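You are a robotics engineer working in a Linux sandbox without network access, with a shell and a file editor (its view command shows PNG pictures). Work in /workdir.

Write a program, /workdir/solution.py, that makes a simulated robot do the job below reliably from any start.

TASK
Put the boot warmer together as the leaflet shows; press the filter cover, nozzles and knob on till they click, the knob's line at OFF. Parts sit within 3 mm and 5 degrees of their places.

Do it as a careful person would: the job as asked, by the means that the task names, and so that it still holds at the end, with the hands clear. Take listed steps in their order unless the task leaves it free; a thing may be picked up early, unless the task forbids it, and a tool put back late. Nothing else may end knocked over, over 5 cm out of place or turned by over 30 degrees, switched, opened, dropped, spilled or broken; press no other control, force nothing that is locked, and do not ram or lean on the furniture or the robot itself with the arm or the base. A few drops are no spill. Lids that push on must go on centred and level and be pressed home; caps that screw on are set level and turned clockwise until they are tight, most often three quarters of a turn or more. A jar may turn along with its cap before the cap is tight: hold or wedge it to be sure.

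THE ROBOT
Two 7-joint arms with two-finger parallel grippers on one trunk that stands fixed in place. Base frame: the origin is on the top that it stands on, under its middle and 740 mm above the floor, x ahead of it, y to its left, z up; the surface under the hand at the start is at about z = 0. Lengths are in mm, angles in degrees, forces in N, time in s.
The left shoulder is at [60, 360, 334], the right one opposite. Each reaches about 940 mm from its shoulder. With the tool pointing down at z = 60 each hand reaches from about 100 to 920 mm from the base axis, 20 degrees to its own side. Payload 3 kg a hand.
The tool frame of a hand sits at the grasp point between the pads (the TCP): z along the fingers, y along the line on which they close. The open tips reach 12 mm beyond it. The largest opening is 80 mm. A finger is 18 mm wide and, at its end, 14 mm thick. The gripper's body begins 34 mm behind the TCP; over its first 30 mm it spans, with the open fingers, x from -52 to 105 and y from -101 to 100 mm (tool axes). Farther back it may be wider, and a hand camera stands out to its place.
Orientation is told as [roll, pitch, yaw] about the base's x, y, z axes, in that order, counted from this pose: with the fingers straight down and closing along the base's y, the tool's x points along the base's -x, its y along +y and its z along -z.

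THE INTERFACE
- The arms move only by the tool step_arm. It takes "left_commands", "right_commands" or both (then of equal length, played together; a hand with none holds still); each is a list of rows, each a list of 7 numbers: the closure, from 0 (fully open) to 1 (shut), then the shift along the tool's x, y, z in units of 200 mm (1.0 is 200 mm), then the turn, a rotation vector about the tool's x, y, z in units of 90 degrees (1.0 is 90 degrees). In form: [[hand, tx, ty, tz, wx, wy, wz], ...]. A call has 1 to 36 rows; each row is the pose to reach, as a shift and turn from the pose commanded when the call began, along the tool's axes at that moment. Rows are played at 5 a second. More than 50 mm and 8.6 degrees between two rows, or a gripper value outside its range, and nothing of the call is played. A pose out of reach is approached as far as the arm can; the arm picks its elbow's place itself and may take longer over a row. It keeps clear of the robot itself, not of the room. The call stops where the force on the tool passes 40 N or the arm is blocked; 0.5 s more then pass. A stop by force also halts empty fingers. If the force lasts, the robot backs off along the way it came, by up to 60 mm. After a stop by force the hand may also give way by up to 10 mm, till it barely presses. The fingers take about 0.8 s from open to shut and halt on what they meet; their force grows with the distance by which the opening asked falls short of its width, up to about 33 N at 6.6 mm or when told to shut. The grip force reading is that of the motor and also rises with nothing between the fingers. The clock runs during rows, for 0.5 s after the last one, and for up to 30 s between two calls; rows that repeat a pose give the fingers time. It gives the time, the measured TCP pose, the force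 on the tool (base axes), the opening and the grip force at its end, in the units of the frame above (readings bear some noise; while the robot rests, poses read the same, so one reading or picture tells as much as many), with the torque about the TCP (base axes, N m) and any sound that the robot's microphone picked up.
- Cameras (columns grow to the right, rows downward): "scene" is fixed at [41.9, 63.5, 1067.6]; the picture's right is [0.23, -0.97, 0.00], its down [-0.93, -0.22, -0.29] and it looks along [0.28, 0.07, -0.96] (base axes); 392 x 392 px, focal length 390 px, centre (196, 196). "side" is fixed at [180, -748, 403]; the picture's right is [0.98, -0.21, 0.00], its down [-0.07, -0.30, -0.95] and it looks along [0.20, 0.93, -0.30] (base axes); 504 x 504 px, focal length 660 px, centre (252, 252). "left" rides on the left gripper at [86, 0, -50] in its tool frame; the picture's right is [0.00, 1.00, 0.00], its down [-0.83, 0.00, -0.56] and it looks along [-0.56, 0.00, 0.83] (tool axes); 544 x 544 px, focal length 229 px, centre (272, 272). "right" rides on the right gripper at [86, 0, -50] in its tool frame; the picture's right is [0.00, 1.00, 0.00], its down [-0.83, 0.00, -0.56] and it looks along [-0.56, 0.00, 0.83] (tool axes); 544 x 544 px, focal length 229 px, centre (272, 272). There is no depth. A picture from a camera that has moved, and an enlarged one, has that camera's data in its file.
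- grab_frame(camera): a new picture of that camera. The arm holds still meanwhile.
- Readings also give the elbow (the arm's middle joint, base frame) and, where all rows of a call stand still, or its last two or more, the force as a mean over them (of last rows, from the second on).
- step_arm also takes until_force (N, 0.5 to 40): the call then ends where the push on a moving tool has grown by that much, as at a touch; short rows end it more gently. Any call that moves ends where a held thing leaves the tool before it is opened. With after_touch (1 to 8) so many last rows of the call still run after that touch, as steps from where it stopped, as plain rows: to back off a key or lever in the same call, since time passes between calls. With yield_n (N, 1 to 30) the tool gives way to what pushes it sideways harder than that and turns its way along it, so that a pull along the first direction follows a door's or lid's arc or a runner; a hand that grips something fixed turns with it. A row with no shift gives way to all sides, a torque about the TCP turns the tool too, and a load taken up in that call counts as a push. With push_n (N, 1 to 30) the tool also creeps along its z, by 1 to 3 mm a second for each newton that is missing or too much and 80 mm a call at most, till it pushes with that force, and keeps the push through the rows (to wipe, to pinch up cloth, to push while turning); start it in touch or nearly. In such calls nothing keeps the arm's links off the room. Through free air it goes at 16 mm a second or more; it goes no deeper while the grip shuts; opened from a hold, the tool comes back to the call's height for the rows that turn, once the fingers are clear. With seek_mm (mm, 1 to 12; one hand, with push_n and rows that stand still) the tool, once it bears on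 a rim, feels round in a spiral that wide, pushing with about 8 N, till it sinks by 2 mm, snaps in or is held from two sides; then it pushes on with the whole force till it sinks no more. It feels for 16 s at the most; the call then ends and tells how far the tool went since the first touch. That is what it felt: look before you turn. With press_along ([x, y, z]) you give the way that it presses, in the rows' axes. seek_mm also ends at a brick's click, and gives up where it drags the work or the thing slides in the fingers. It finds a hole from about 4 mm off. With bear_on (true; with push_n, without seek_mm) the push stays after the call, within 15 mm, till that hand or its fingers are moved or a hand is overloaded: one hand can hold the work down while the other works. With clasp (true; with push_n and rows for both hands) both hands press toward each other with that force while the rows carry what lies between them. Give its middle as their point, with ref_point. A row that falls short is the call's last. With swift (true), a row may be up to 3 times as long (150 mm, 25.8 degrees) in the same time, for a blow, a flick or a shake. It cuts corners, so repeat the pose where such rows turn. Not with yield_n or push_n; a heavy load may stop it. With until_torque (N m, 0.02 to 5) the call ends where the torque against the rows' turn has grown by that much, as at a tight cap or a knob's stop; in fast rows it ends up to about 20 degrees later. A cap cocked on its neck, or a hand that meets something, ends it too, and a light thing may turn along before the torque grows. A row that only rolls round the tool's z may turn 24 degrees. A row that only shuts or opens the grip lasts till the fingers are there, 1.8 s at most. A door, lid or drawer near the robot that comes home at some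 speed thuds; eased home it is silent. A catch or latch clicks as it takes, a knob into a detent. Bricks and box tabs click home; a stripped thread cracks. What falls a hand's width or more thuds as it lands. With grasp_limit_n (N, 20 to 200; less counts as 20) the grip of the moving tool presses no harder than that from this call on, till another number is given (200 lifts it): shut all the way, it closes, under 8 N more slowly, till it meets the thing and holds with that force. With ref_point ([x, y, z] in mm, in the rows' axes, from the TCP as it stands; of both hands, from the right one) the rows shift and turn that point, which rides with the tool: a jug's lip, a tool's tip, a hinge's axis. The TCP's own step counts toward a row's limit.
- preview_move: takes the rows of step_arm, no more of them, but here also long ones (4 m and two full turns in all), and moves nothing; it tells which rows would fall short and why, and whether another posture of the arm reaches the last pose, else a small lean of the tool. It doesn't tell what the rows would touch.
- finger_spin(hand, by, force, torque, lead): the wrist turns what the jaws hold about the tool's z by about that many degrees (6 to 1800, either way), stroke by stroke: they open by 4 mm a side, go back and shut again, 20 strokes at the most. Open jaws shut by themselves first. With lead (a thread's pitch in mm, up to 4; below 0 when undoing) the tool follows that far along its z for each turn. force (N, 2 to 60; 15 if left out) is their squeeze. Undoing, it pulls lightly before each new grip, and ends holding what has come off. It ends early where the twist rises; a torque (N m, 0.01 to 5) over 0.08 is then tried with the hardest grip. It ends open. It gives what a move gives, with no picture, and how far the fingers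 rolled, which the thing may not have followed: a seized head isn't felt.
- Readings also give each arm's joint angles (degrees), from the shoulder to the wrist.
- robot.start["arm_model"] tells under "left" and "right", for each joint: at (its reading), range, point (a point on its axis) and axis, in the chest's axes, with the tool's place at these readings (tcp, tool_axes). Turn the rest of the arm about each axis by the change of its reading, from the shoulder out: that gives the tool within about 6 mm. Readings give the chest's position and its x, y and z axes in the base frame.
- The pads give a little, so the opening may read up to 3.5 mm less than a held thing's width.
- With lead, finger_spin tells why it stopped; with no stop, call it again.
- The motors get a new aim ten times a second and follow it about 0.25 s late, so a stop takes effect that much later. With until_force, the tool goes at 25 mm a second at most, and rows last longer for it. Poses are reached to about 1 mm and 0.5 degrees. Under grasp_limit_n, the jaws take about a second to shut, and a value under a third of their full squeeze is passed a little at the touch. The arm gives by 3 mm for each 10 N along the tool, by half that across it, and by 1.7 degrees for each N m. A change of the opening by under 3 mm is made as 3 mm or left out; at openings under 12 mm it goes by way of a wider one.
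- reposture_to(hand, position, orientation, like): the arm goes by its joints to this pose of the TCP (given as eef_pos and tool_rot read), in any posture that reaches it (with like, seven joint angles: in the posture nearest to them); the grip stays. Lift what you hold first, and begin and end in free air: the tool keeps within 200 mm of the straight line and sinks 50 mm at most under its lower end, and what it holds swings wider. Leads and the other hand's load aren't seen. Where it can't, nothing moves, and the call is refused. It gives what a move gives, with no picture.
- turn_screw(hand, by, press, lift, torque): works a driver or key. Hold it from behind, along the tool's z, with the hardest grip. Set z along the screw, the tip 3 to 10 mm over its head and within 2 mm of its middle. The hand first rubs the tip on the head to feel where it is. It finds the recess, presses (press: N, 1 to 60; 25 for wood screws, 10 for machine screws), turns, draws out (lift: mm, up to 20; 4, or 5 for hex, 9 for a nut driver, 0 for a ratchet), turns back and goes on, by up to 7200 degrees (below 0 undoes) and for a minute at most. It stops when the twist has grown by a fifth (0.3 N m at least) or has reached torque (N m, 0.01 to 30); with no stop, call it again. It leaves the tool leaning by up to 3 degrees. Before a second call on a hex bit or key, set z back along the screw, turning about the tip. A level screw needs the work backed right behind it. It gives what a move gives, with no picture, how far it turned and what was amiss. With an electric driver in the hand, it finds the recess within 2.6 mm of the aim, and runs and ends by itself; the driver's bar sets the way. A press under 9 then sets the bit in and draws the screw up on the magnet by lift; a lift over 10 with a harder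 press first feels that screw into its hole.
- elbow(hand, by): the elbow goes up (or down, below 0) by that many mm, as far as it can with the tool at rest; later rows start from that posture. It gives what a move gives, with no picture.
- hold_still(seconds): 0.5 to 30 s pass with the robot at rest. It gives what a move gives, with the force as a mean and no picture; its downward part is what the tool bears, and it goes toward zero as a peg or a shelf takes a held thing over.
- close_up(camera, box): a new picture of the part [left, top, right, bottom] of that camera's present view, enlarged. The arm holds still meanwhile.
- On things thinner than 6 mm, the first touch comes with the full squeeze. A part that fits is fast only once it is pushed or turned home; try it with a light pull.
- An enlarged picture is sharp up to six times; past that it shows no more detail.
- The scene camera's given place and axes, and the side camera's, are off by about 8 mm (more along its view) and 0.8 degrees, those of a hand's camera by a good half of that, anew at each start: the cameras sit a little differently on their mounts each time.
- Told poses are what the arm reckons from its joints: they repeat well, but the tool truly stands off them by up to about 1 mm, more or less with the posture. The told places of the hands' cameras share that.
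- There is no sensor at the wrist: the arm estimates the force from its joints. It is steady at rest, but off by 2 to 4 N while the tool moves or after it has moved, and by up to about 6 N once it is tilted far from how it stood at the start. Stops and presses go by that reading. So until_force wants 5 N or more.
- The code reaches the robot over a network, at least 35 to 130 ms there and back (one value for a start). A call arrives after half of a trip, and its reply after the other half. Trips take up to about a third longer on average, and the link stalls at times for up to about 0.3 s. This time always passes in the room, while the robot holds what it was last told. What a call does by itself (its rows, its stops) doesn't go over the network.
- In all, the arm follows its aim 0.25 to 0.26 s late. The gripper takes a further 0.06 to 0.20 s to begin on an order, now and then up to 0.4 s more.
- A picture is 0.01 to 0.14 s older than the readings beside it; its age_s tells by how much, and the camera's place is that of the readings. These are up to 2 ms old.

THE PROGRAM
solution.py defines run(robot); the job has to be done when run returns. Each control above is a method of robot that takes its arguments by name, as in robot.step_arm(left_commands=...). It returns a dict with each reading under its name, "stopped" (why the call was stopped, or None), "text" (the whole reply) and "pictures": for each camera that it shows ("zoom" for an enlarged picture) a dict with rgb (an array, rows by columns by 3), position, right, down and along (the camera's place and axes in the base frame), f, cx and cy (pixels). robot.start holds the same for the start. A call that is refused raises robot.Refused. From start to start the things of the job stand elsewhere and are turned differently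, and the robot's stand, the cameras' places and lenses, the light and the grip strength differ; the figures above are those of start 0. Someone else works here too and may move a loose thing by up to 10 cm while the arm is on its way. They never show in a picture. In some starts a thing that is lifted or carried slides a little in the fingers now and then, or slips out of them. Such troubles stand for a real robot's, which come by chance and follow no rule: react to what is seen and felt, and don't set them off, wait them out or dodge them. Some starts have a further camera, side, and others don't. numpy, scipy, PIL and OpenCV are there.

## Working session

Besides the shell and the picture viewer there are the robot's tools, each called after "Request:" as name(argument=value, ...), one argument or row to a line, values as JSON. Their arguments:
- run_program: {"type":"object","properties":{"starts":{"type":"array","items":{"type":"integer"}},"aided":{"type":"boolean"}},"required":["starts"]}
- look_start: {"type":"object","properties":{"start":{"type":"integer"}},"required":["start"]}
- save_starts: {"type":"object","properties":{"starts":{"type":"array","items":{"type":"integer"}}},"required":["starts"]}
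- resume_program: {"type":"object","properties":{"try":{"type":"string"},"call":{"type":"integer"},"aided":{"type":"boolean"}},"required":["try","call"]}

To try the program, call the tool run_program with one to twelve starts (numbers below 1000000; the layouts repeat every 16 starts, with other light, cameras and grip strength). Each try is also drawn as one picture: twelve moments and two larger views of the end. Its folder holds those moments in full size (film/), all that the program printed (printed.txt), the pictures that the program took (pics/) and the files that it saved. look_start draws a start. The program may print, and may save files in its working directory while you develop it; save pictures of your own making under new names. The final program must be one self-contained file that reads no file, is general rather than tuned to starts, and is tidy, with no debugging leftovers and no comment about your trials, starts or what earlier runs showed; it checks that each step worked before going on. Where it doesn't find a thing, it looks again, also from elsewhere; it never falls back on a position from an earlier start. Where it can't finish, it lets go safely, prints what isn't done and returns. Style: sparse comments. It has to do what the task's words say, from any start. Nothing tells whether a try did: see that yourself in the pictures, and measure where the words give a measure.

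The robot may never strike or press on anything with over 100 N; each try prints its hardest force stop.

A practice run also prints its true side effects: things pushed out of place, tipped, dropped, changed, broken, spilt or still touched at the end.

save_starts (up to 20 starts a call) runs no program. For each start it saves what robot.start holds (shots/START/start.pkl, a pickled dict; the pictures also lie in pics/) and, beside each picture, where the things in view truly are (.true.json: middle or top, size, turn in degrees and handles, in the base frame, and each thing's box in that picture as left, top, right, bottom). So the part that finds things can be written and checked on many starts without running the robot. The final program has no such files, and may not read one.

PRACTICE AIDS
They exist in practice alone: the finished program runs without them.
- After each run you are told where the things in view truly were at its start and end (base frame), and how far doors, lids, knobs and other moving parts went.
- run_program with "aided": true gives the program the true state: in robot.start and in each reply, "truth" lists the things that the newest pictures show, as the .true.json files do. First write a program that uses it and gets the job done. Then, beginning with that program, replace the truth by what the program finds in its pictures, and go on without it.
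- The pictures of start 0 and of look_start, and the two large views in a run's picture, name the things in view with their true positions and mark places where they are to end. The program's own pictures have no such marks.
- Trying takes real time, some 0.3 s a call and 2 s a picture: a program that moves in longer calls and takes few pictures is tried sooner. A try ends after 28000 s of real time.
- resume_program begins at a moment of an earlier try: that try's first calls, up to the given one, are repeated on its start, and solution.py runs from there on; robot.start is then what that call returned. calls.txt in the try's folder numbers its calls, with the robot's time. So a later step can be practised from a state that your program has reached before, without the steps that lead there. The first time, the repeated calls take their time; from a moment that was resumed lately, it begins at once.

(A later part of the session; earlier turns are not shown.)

View /tmp/m0.png

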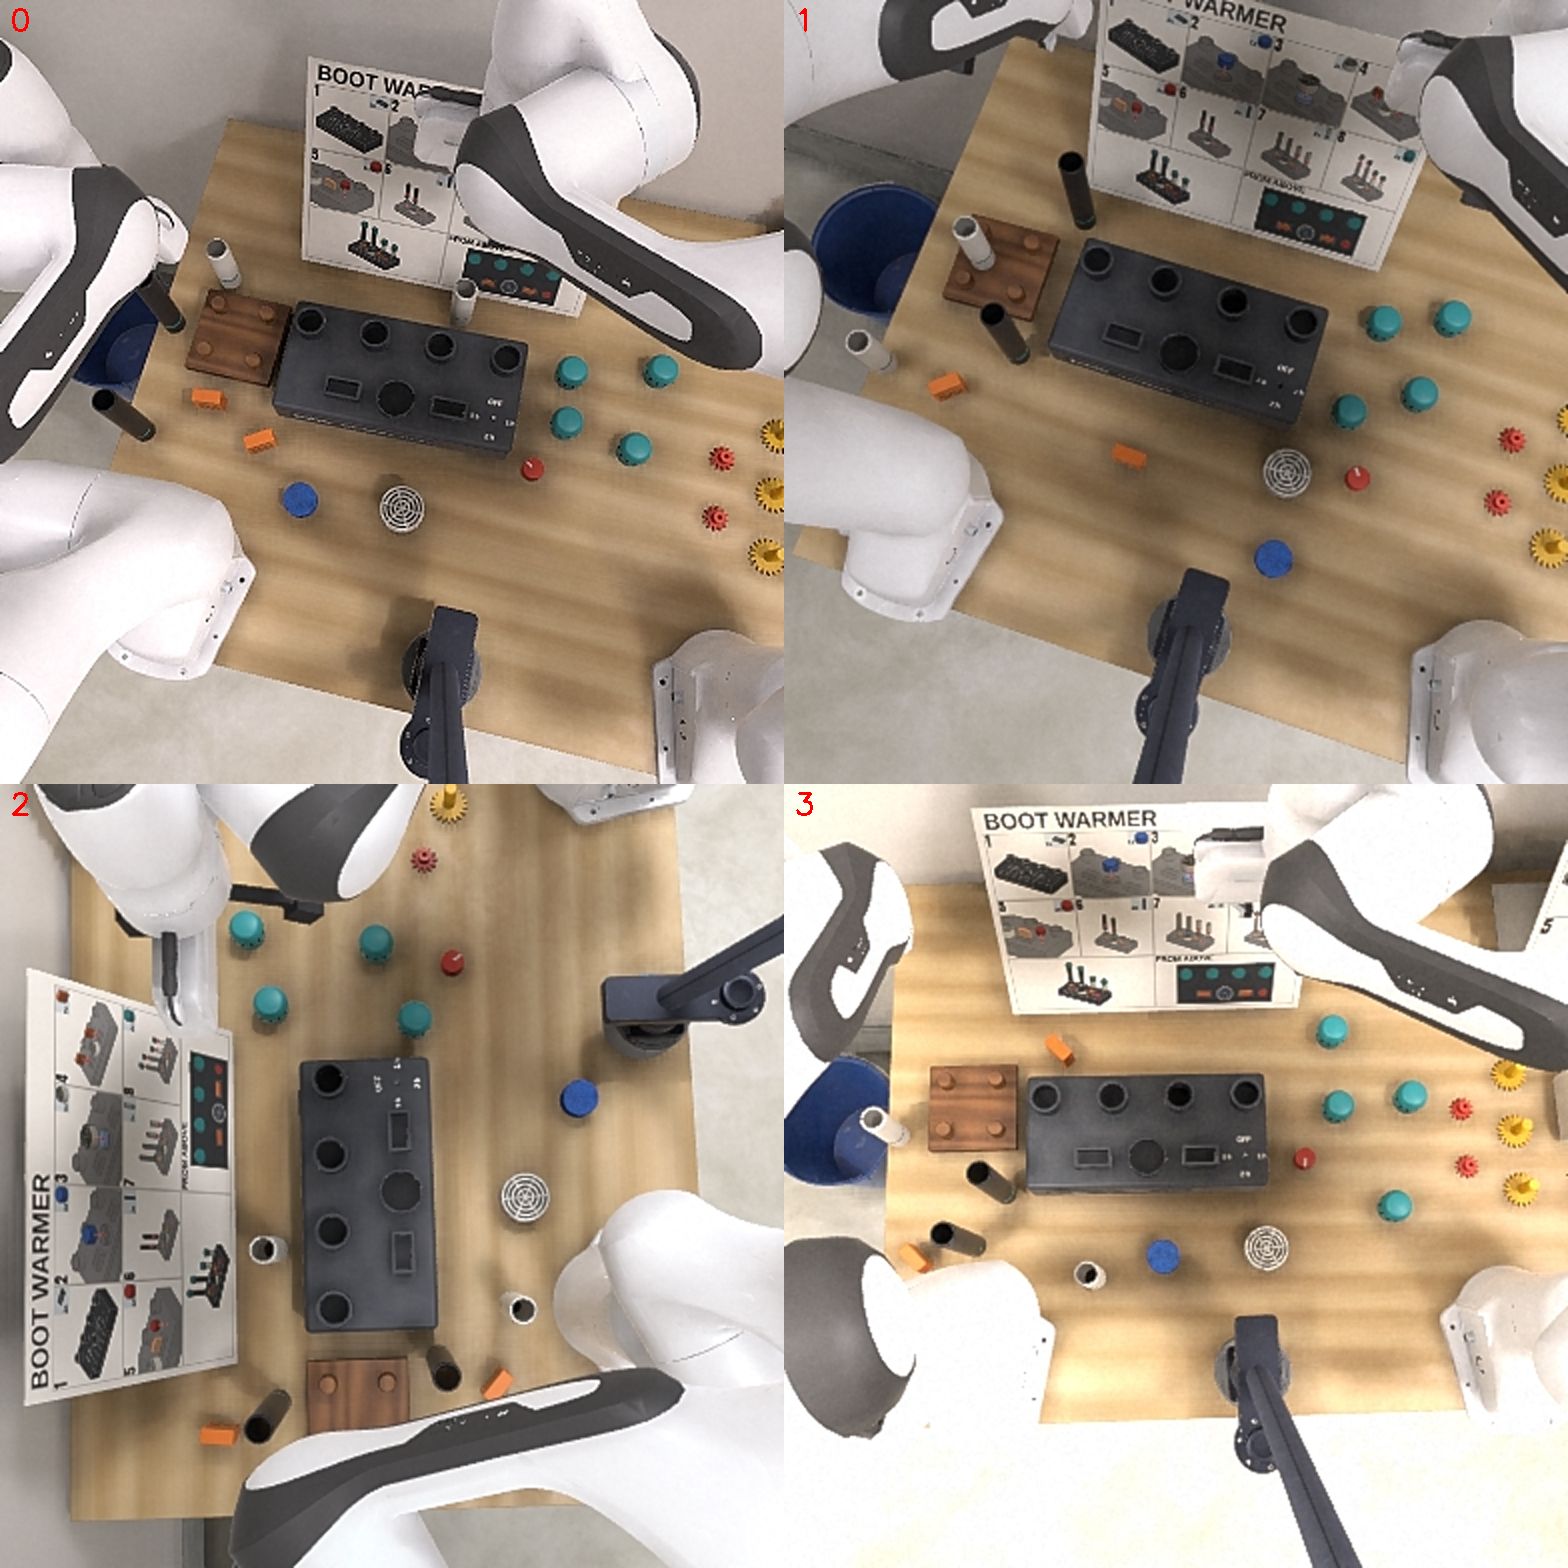

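View /tmp/m1.png

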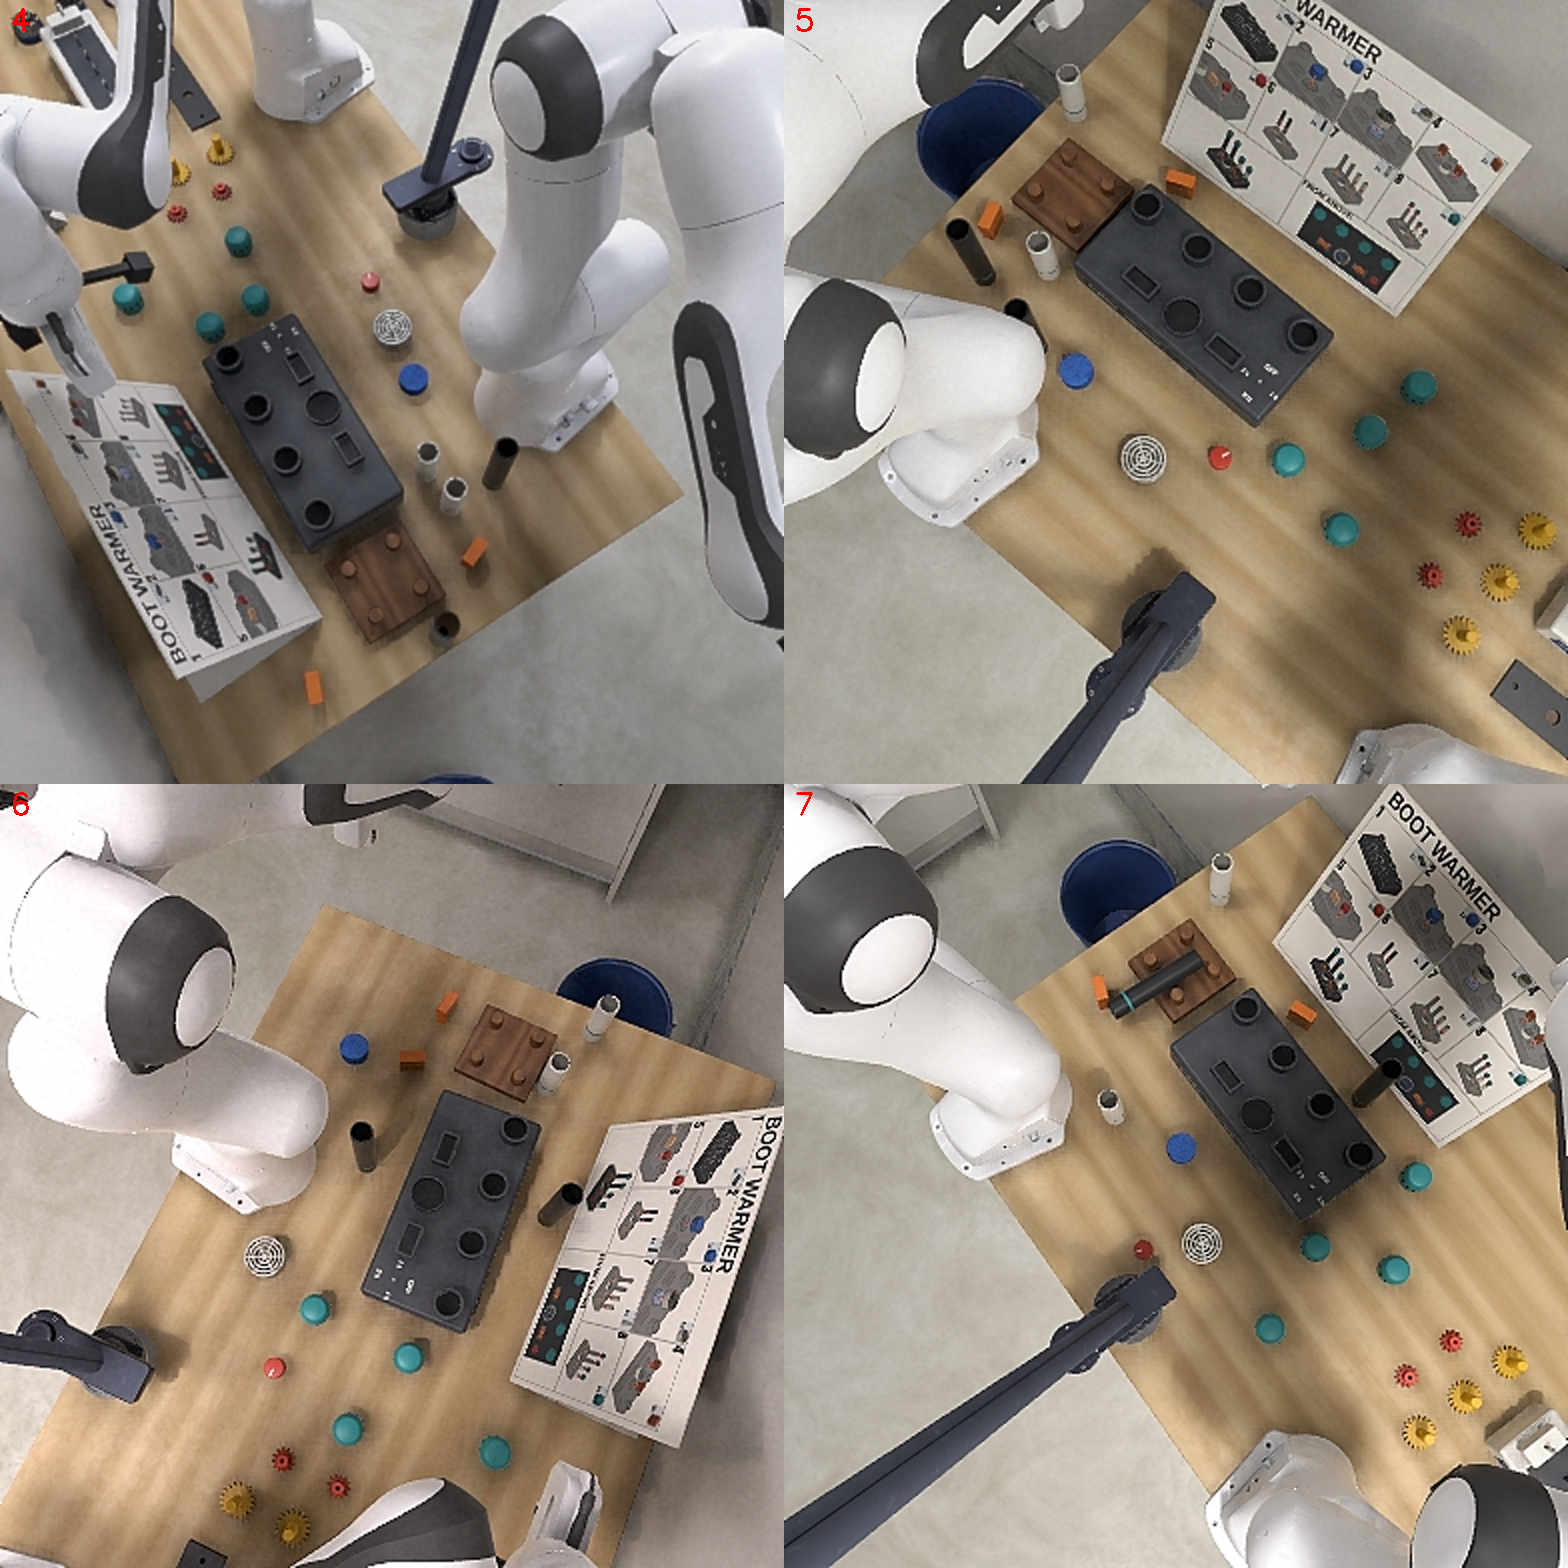

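View /tmp/m2.png

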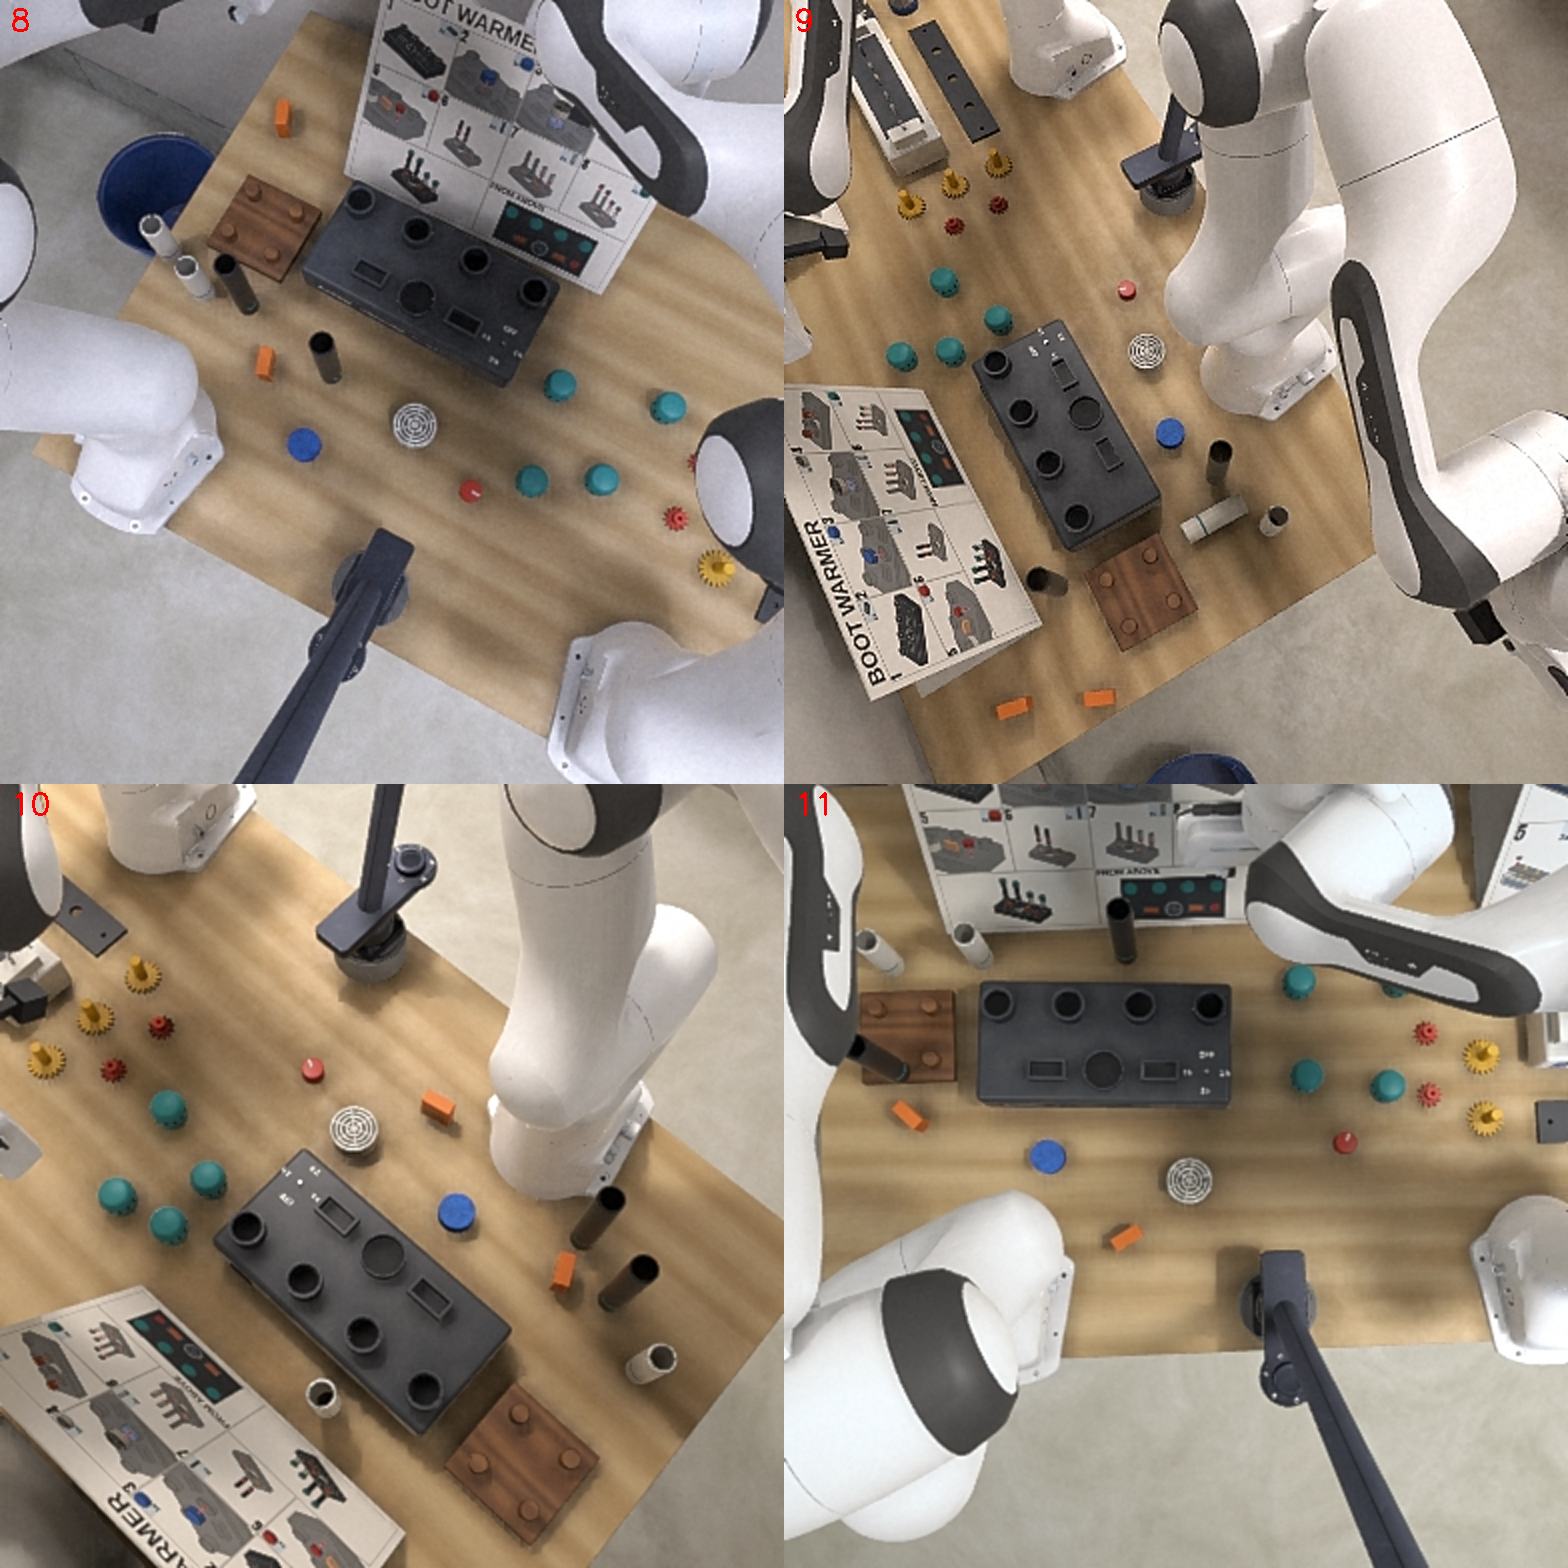

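View /tmp/m3.png

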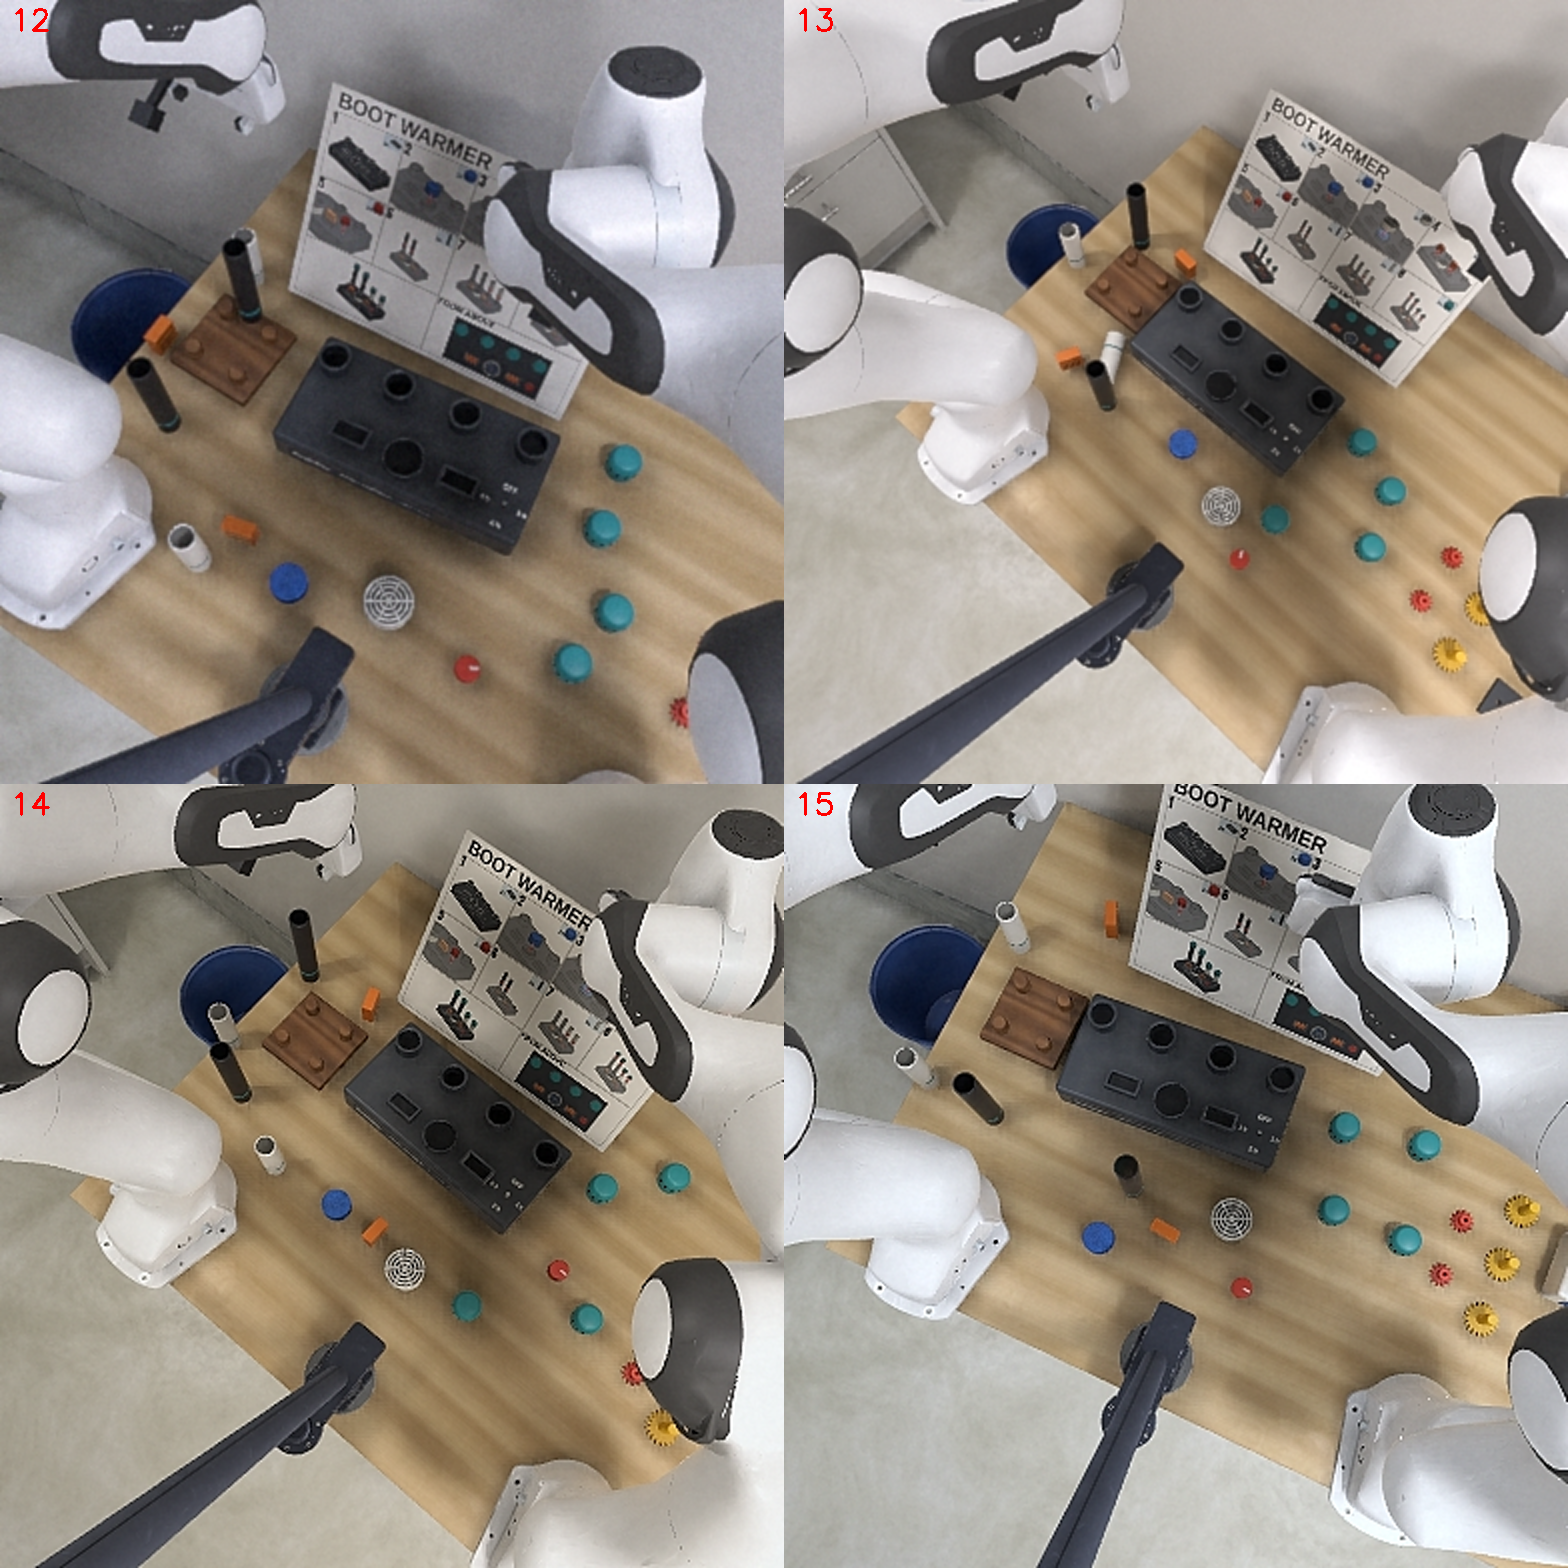

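```bash
cd /workdir; cat > solution.py <<'E'
import numpy as np
def run(robot):
    print({k:v for k,v in robot.start.items() if k not in('pictures','arm_model','text')})
    r=robot.close_up(camera='right',box=[165,190,495,385])
    print(r['text']); print({k:(v if k!='rgb' else v.shape) for k,v in r['pictures']['zoom'].items()})
    r=robot.close_up(camera='side',box=[60,150,460,490])
    r=robot.close_up(camera='side',box=[180,220,360,400])
    r=robot.close_up(camera='side',box=[80,160,300,380])
    r=robot.close_up(camera='side',box=[190,340,350,480])
    r=robot.close_up(camera='scene',box=[130,130,280,280])
    r=robot.step_arm(right_commands=[[0,0,0,0,0,0,0]])
    print(r.keys()); print(r['text']); print(r['pictures'].keys())
    r=robot.preview_move(right_commands=[[0,0,0,0.5,0,0,0],[0,-4,0,0.5,0,0,0]])
    print(r)
E
```

```text
(no output)
```

Request:
run_program(
  starts=[0],
  aided=true,
)

```text
start 0: the program ran to its end; ended at 1 s after 8 calls; force stops 0; side effects: none; picture: runs/002_start0/film.png
truly, at the start (base frame, mm): warmer base middle [362.0, 135.0, 43.0], turned -88.0 degrees; long tube middle [215.0, 473.0, 80.0], turned -73.0 degrees; long tube middle [380.0, 480.0, 80.0], turned -34.0 degrees; short tube middle [467.0, 420.0, 50.0], turned -5.0 degrees; short tube middle [485.0, 74.0, 50.0], turned 74.0 degrees; charcoal cartridge middle [233.0, 304.0, 21.0], turned 122.0 degrees; charcoal cartridge middle [275.0, 390.0, 21.0], turned -83.0 degrees; air filter middle [169.0, 231.0, 12.0], turned 66.0 degrees; nozzle middle [355.0, -102.0, 21.0], turned 13.0 degrees; nozzle middle [339.0, -199.0, 21.0], turned 8.0 degrees; nozzle middle [429.0, -97.0, 21.0], turned -107.0 degrees; nozzle middle [460.0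, -220.0, 21.0], turned 50.0 degrees; filter cover middle [188.0, 94.0, 14.0], turned 146.0 degrees; timer knob middle [282.0, -69.0, 10.0], turned -32.0 degrees; leaflet middle [617.0, 115.0, 133.0], turned -90.0 degrees; peg board middle [378.0, 380.0, 18.0], turned -90.0 degrees
truly, at the end (base frame, mm): warmer base middle [362.0, 135.0, 43.0], turned -88.0 degrees; long tube middle [215.0, 473.0, 80.0], turned -73.0 degrees; long tube middle [380.0, 480.0, 80.0], turned -34.0 degrees; short tube middle [467.0, 420.0, 50.0], turned -5.0 degrees; short tube middle [485.0, 74.0, 50.0], turned 74.0 degrees; charcoal cartridge middle [233.0, 304.0, 21.0], turned 122.0 degrees; charcoal cartridge middle [275.0, 390.0, 21.0], turned -83.0 degrees; air filter middle [169.0, 231.0, 12.0], turned 66.0 degrees; nozzle middle [355.0, -102.0, 21.0], turned 13.0 degrees; nozzle middle [339.0, -199.0, 21.0], turned 8.0 degrees; nozzle middle [429.0, -97.0, 21.0], turned -107.0 degrees; nozzle middle [460.0, -220.0, 21.0], turned 50.0 degrees; filter cover middle [188.0, 94.0, 14.0], turned 146.0 degrees; timer knob middle [282.0, -69.0, 10.0], turned -32.0 degrees; leaflet middle [617.0, 115.0, 133.0], turned -90.0 degrees; peg board middle [378.0, 380.0, 18.0], turned -90.0 degrees
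ll short: row 2 (row 2: the arm is stretched; short by 544.0 mm and 0.0 degrees; no clear posture reaches the last pose from here)', 'right hand would fall short': 'row 2 (row 2: the arm is stretched; short by 544.0 mm and 0.0 degrees; no clear posture reaches the last pose from here)', 'truth': [{'name': 'warmer base', 'centre': [362.0, 135.0, 43.0], 'size': [330.0, 163.0, 86.0], 'yaw': -88.0, 'tilt': 0, 'foot_top_z': [0.0, 86.0]}, {'name': 'long tube', 'centre': [215.0, 473.0, 80.0], 'size': [32.0, 32.0, 160.0], 'yaw': -73.0, 'tilt': 0, 'foot_top_z': [0.0, 160.0]}, {'name': 'long tube', 'centre': [380.0, 480.0, 80.0], 'size': [32.0, 32.0, 160.0], 'yaw': -34.0, 'tilt': 0, 'foot_top_z': [0.0, 160.0]}, {'name': 'short tube', 'centre': [467.0, 420.0, 50.0], 'size': [32.0, 32.0, 100.0], 'yaw': -5.0, 'tilt': 0, 'foot_top_z': [0.0, 100.0]}, {'name': 'short tube', 'centre': [485.0, 74.0, 50.0], 'size': [32.0, 32.0, 100.0], 'yaw': 74.0, 'tilt': 0, 'foot_top_z': [0.0, 100.0]}, {'name': 'charcoal cartridge', 'centre': [233.0, 304.0, 21.0], 'size': [40.0, 18.0, 42.0], 'yaw': 122.0, 'tilt': 0, 'foot_top_z': [0.0, 42.0]}, {'name': 'charcoal cartridge', 'centre': [275.0, 390.0, 21.0], 'size': [40.0, 18.0, 42.0], 'yaw': -83.0, 'tilt': 0, 'foot_top_z': [0.0, 42.0]}, {'name': 'air filter', 'centre': [169.0, 231.0, 12.0], 'size': [45.0, 45.0, 24.0], 'yaw': 66.0, 'tilt': 0, 'foot_top_z': [0.0, 24.0]}, {'name': 'nozzle', 'centre': [355.0, -102.0, 21.0], 'size': [44.0, 44.0, 42.0], 'yaw': 13.0, 'tilt': 0, 'foot_top_z': [0.0, 42.0]}, {'name': 'nozzle', 'centre': [339.0, -199.0, 21.0], 'size': [44.0, 44.0, 42.0], 'yaw': 8.0, 'tilt': 0, 'foot_top_z': [0.0, 42.0]}, {'name': 'nozzle', 'centre': [429.0, -97.0, 21.0], 'size': [44.0, 44.0, 42.0], 'yaw': -107.0, 'tilt': 0, 'foot_top_z': [0.0, 42.0]},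 {'name': 'nozzle', 'centre': [460.0, -220.0, 21.0], 'size': [44.0, 44.0, 42.0], 'yaw': 50.0, 'tilt': 0, 'foot_top_z': [0.0, 42.0]}, {'name': 'filter cover', 'centre': [188.0, 94.0, 14.0], 'size': [59.0, 59.0, 28.0], 'yaw': 146.0, 'tilt': 0, 'foot_top_z': [0.0, 28.0]}, {'name': 'timer knob', 'centre': [282.0, -69.0, 10.0], 'size': [30.0, 30.0, 20.0], 'yaw': -32.0, 'tilt': 0, 'foot_top_z': [0.0, 20.0]}, {'name': 'leaflet', 'centre': [617.0, 115.0, 133.0], 'size': [420.0, 193.0, 265.0], 'yaw': -90.0, 'tilt': 0, 'foot_top_z': [0.0, 265.0]}, {'name': 'peg board', 'centre': [378.0, 380.0, 18.0], 'size': [125.0, 125.0, 36.0], 'yaw': -90.0, 'tilt': 0, 'foot_top_z': [0.0, 36.0]}], 'pictures': {}}
```

```bash
cd /workdir; ls -R runs/002_start0 | head -50; cut -c1-900 runs/002_start0/printed.txt | tail -42; cat runs/002_start0/calls.txt; python3 -c "
from PIL import Image; import glob
for f in sorted(glob.glob('runs/002_start0/pics/*.png')): print(f,Image.open(f).size)"
```

```text
runs/002_start0:
calls.txt
film
film.png
pics
printed.txt
solution.py

runs/002_start0/film:
00_0s.png
01_0s.png
02_0s.png
03_0s.png
04_0s.png
05_0s.png
06_1s.png
07_1s.png
08_1s.png
09_1s.png
10_1s.png
11_1s.png

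runs/002_start0/pics:
000_left.json
000_left.png
000_right.json
000_right.png
000_scene.json
000_scene.png
000_side.json
000_side.png
001_zoom.json
001_zoom.png
002_zoom.json
002_zoom.png
003_zoom.json
003_zoom.png
004_zoom.json
004_zoom.png
005_zoom.json
005_zoom.png
006_zoom.json
006_zoom.png
{'stopped': None, 'clock': 0.0, 'left_eef_pos': [341.5, 452.9, 327.5], 'left_tool_rot': [0.0, 0.0, 0.1], 'left_ft_force': [0.0, 0.0, 0.0], 'left_torque': [0.0, 0.0, 0.0], 'left_finger_gap': 80.0, 'left_gripper_force': 0.0, 'left_joint angles': [-3.2, -48.7, -13.8, 160.2, -11.1, 68.1, -8.2], 'left_elbow': [-126.0, 368.9, 602.8], 'right_eef_pos': [482.6, 49.2, 372.1], 'right_tool_rot': [0.0, 0.0, 0.1], 'right_ft_force': [0.0, 0.0, 0.0], 'right_torque': [0.0, 0.0, 0.0], 'right_finger_gap': 80.0, 'right_gripper_force': 0.2, 'right_joint angles': [38.4, 5.5, 5.8, 105.7, -0.6, 68.8, 44.4], 'right_elbow': [143.1, -284.1, 641.0], 'chest position': [0.1, 0.0, 334.2], 'chest axes': [[1.0, 0.0004, 0.0], [-0.0004, 1.0, 0.0], [0.0, 0.0, 1.0]], 'truth': [{'name': 'warmer base', 'centre': [362.0, 135.0, 43.0], 'size': [330.0, 163.0, 86.0], 'yaw': -88.0, 'tilt': 0, 'foot_top_z': [0.0, 86.0]}, {'name': '
1.65 times; it has an f, cx and cy of its own
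{'position': array([396.6,  49.6, 422.7]), 'right': array([-0.0019,  1.    , -0.0012]), 'down': array([0.8276, 0.0022, 0.5612]), 'along': array([ 5.612e-01,  2.000e-04, -8.276e-01]), 'f': 377.6, 'cx': 176.4, 'cy': 246.4, 'age_s': 0.052, 'rgb': (544, 544, 3)}
dict_keys(['stopped', 'text', 'clock', 'left_eef_pos', 'left_tool_rot', 'left_ft_force', 'left_mean force', 'left_torque', 'left_finger_gap', 'left_gripper_force', 'left_joint angles', 'left_elbow', 'right_eef_pos', 'right_tool_rot', 'right_ft_force', 'right_mean force', 'right_torque', 'right_finger_gap', 'right_gripper_force', 'right_joint angles', 'right_elbow', "right joints allow a turn about the tool's z of", 'chest position', 'chest axes', 'truth', 'pictures'])
clock: 1.1
left_eef_pos: [341.7, 452.8, 327.5]
left_tool_rot: [0.0, 0.0, 0.1]
left_ft_force: [0.1, -0.1, -0.1]
left_mean force: [-0.1, -0.02, -0.03]
left_torque: [0.03, -0.01, -0.01]
left_finger_gap: 80.0
left_gripper_force: 0.1
left_joint angles: [-3.2, -48.7, -13.8, 160.2, -11.1, 68.1, -8.1]
left_elbow: [-125.0, 369.0, 603.1]
right_eef_pos: [482.6, 49.0, 372.0]
right_tool_rot: [0.0, 0.0, 0.0]
right_ft_force: [0.3, -0.1, 0.2]
right_mean force: [0.34, -0.11, 0.14]
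right_torque: [0.01, 0.05, -0.01]
right_finger_gap: 80.0
right_gripper_force: 0.1
right_joint angles: [38.4, 5.5, 5.8, 105.7, -0.6, 68.8, 44.4]
right_elbow: [143.1, -284.1, 641.0]
right joints allow a turn about the tool's z of: [70.0, -250.0]
chest position: [0.1, 0.0, 334.2]
chest axes: [[1.0, 0.0, 0.0], [0.0, 1.0, 0.0], [0.0, 0.0, 1.0]]
dict_keys([])
{'stopped': None, 'text': 'right hand would fall short: row 2 (row 2: the arm is stretched; short by 544.0 mm and 0.0 degrees; no clear posture reaches the last pose from here)', 'right hand would fall short': 'row 2 (row 2: the arm is stretched; short by 544.0 mm and 0.0 degrees; no clear posture reaches the last pose from here)', 'truth': [{'name': 'warmer base', 'centre': [362.0, 135.0, 43.0], 'size': [330.0, 163.0, 86.0], 'yaw': -88.0, 'tilt': 0, 'foot_top_z': [0.0, 86.0]}, {'name': 'long tube', 'centre': [215.0, 473.0, 80.0], 'size': [32.0, 32.0, 160.0], 'yaw': -73.0, 'tilt': 0, 'foot_top_z': [0.0, 160.0]}, {'name': 'long tube', 'centre': [380.0, 480.0, 80.0], 'size': [32.0, 32.0, 160.0], 'yaw': -34.0, 'tilt': 0, 'foot_top_z': [0.0, 160.0]}, {'name': 'short tube', 'centre': [467.0, 420.0, 50.0], 'size': [32.0, 32.0, 100.0], 'yaw': -5.0, 'tilt': 0, 'foot_top_z': [0.0, 100.0]}, {'name
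1 0.1 s close_up
2 0.1 s close_up
3 0.2 s close_up
4 0.2 s close_up
5 0.2 s close_up
6 0.3 s close_up
7 1.1 s step_arm
8 1.1 s preview_move
runs/002_start0/pics/000_left.png (544, 544)
runs/002_start0/pics/000_right.png (544, 544)
runs/002_start0/pics/000_scene.png (392, 392)
runs/002_start0/pics/000_side.png (504, 504)
runs/002_start0/pics/001_zoom.png (544, 544)
runs/002_start0/pics/002_zoom.png (504, 504)
runs/002_start0/pics/003_zoom.png (504, 504)
runs/002_start0/pics/004_zoom.png (504, 504)
runs/002_start0/pics/005_zoom.png (504, 504)
runs/002_start0/pics/006_zoom.png (392, 392)
```

View /workdir/runs/002_start0/film.png

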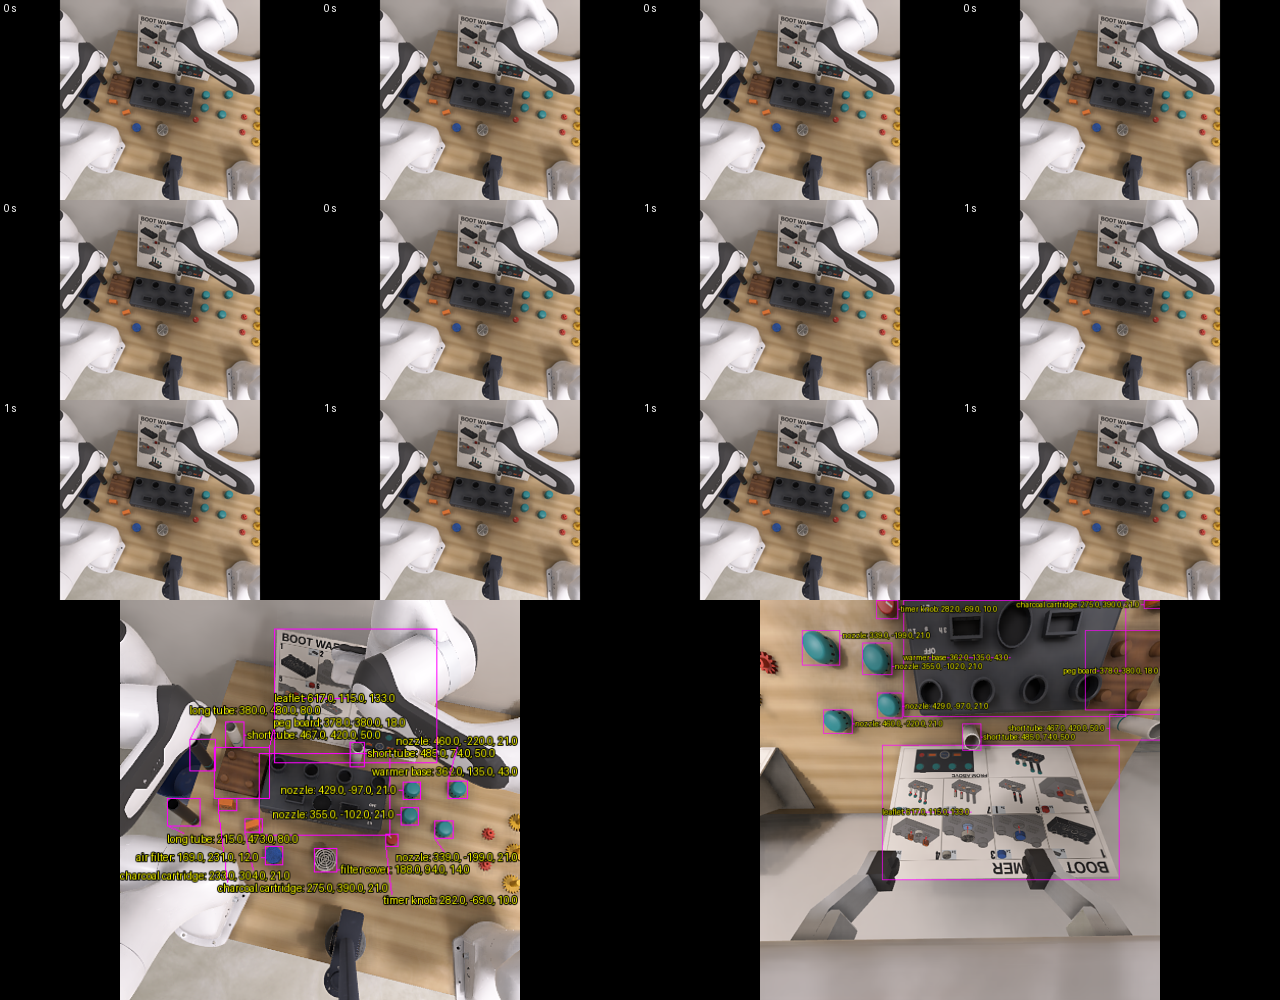

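```bash
cd /workdir; cat > tile.py <<'E'
import sys,cv2,numpy as np
# tile.py out cols size files...
out,cols,size=sys.argv[1],int(sys.argv[2]),int(sys.argv[3])
ims=[]
for f in sys.argv[4:]:
    im=cv2.imread(f)
    h,w=im.shape[:2]; s=size/max(h,w)
    im=cv2.resize(im,(int(round(w*s)),int(round(h*s))),interpolation=cv2.INTER_AREA if s<1 else cv2.INTER_CUBIC)
    c=np.zeros((size,size,3),np.uint8); c[:im.shape[0],:im.shape[1]]=im
    cv2.putText(c,f.split('/')[-1][:-4],(4,14),0,0.45,(0,255,255),1)
    ims.append(c)
while len(ims)%cols: ims.append(np.zeros_like(ims[0]))
cv2.imwrite(out,np.vstack([np.hstack(ims[i:i+cols]) for i in range(0,len(ims),cols)]))
E
python3 tile.py /tmp/a.png 3 520 runs/002_start0/pics/00[1-6]_zoom.png
```

```text
(no output)
```

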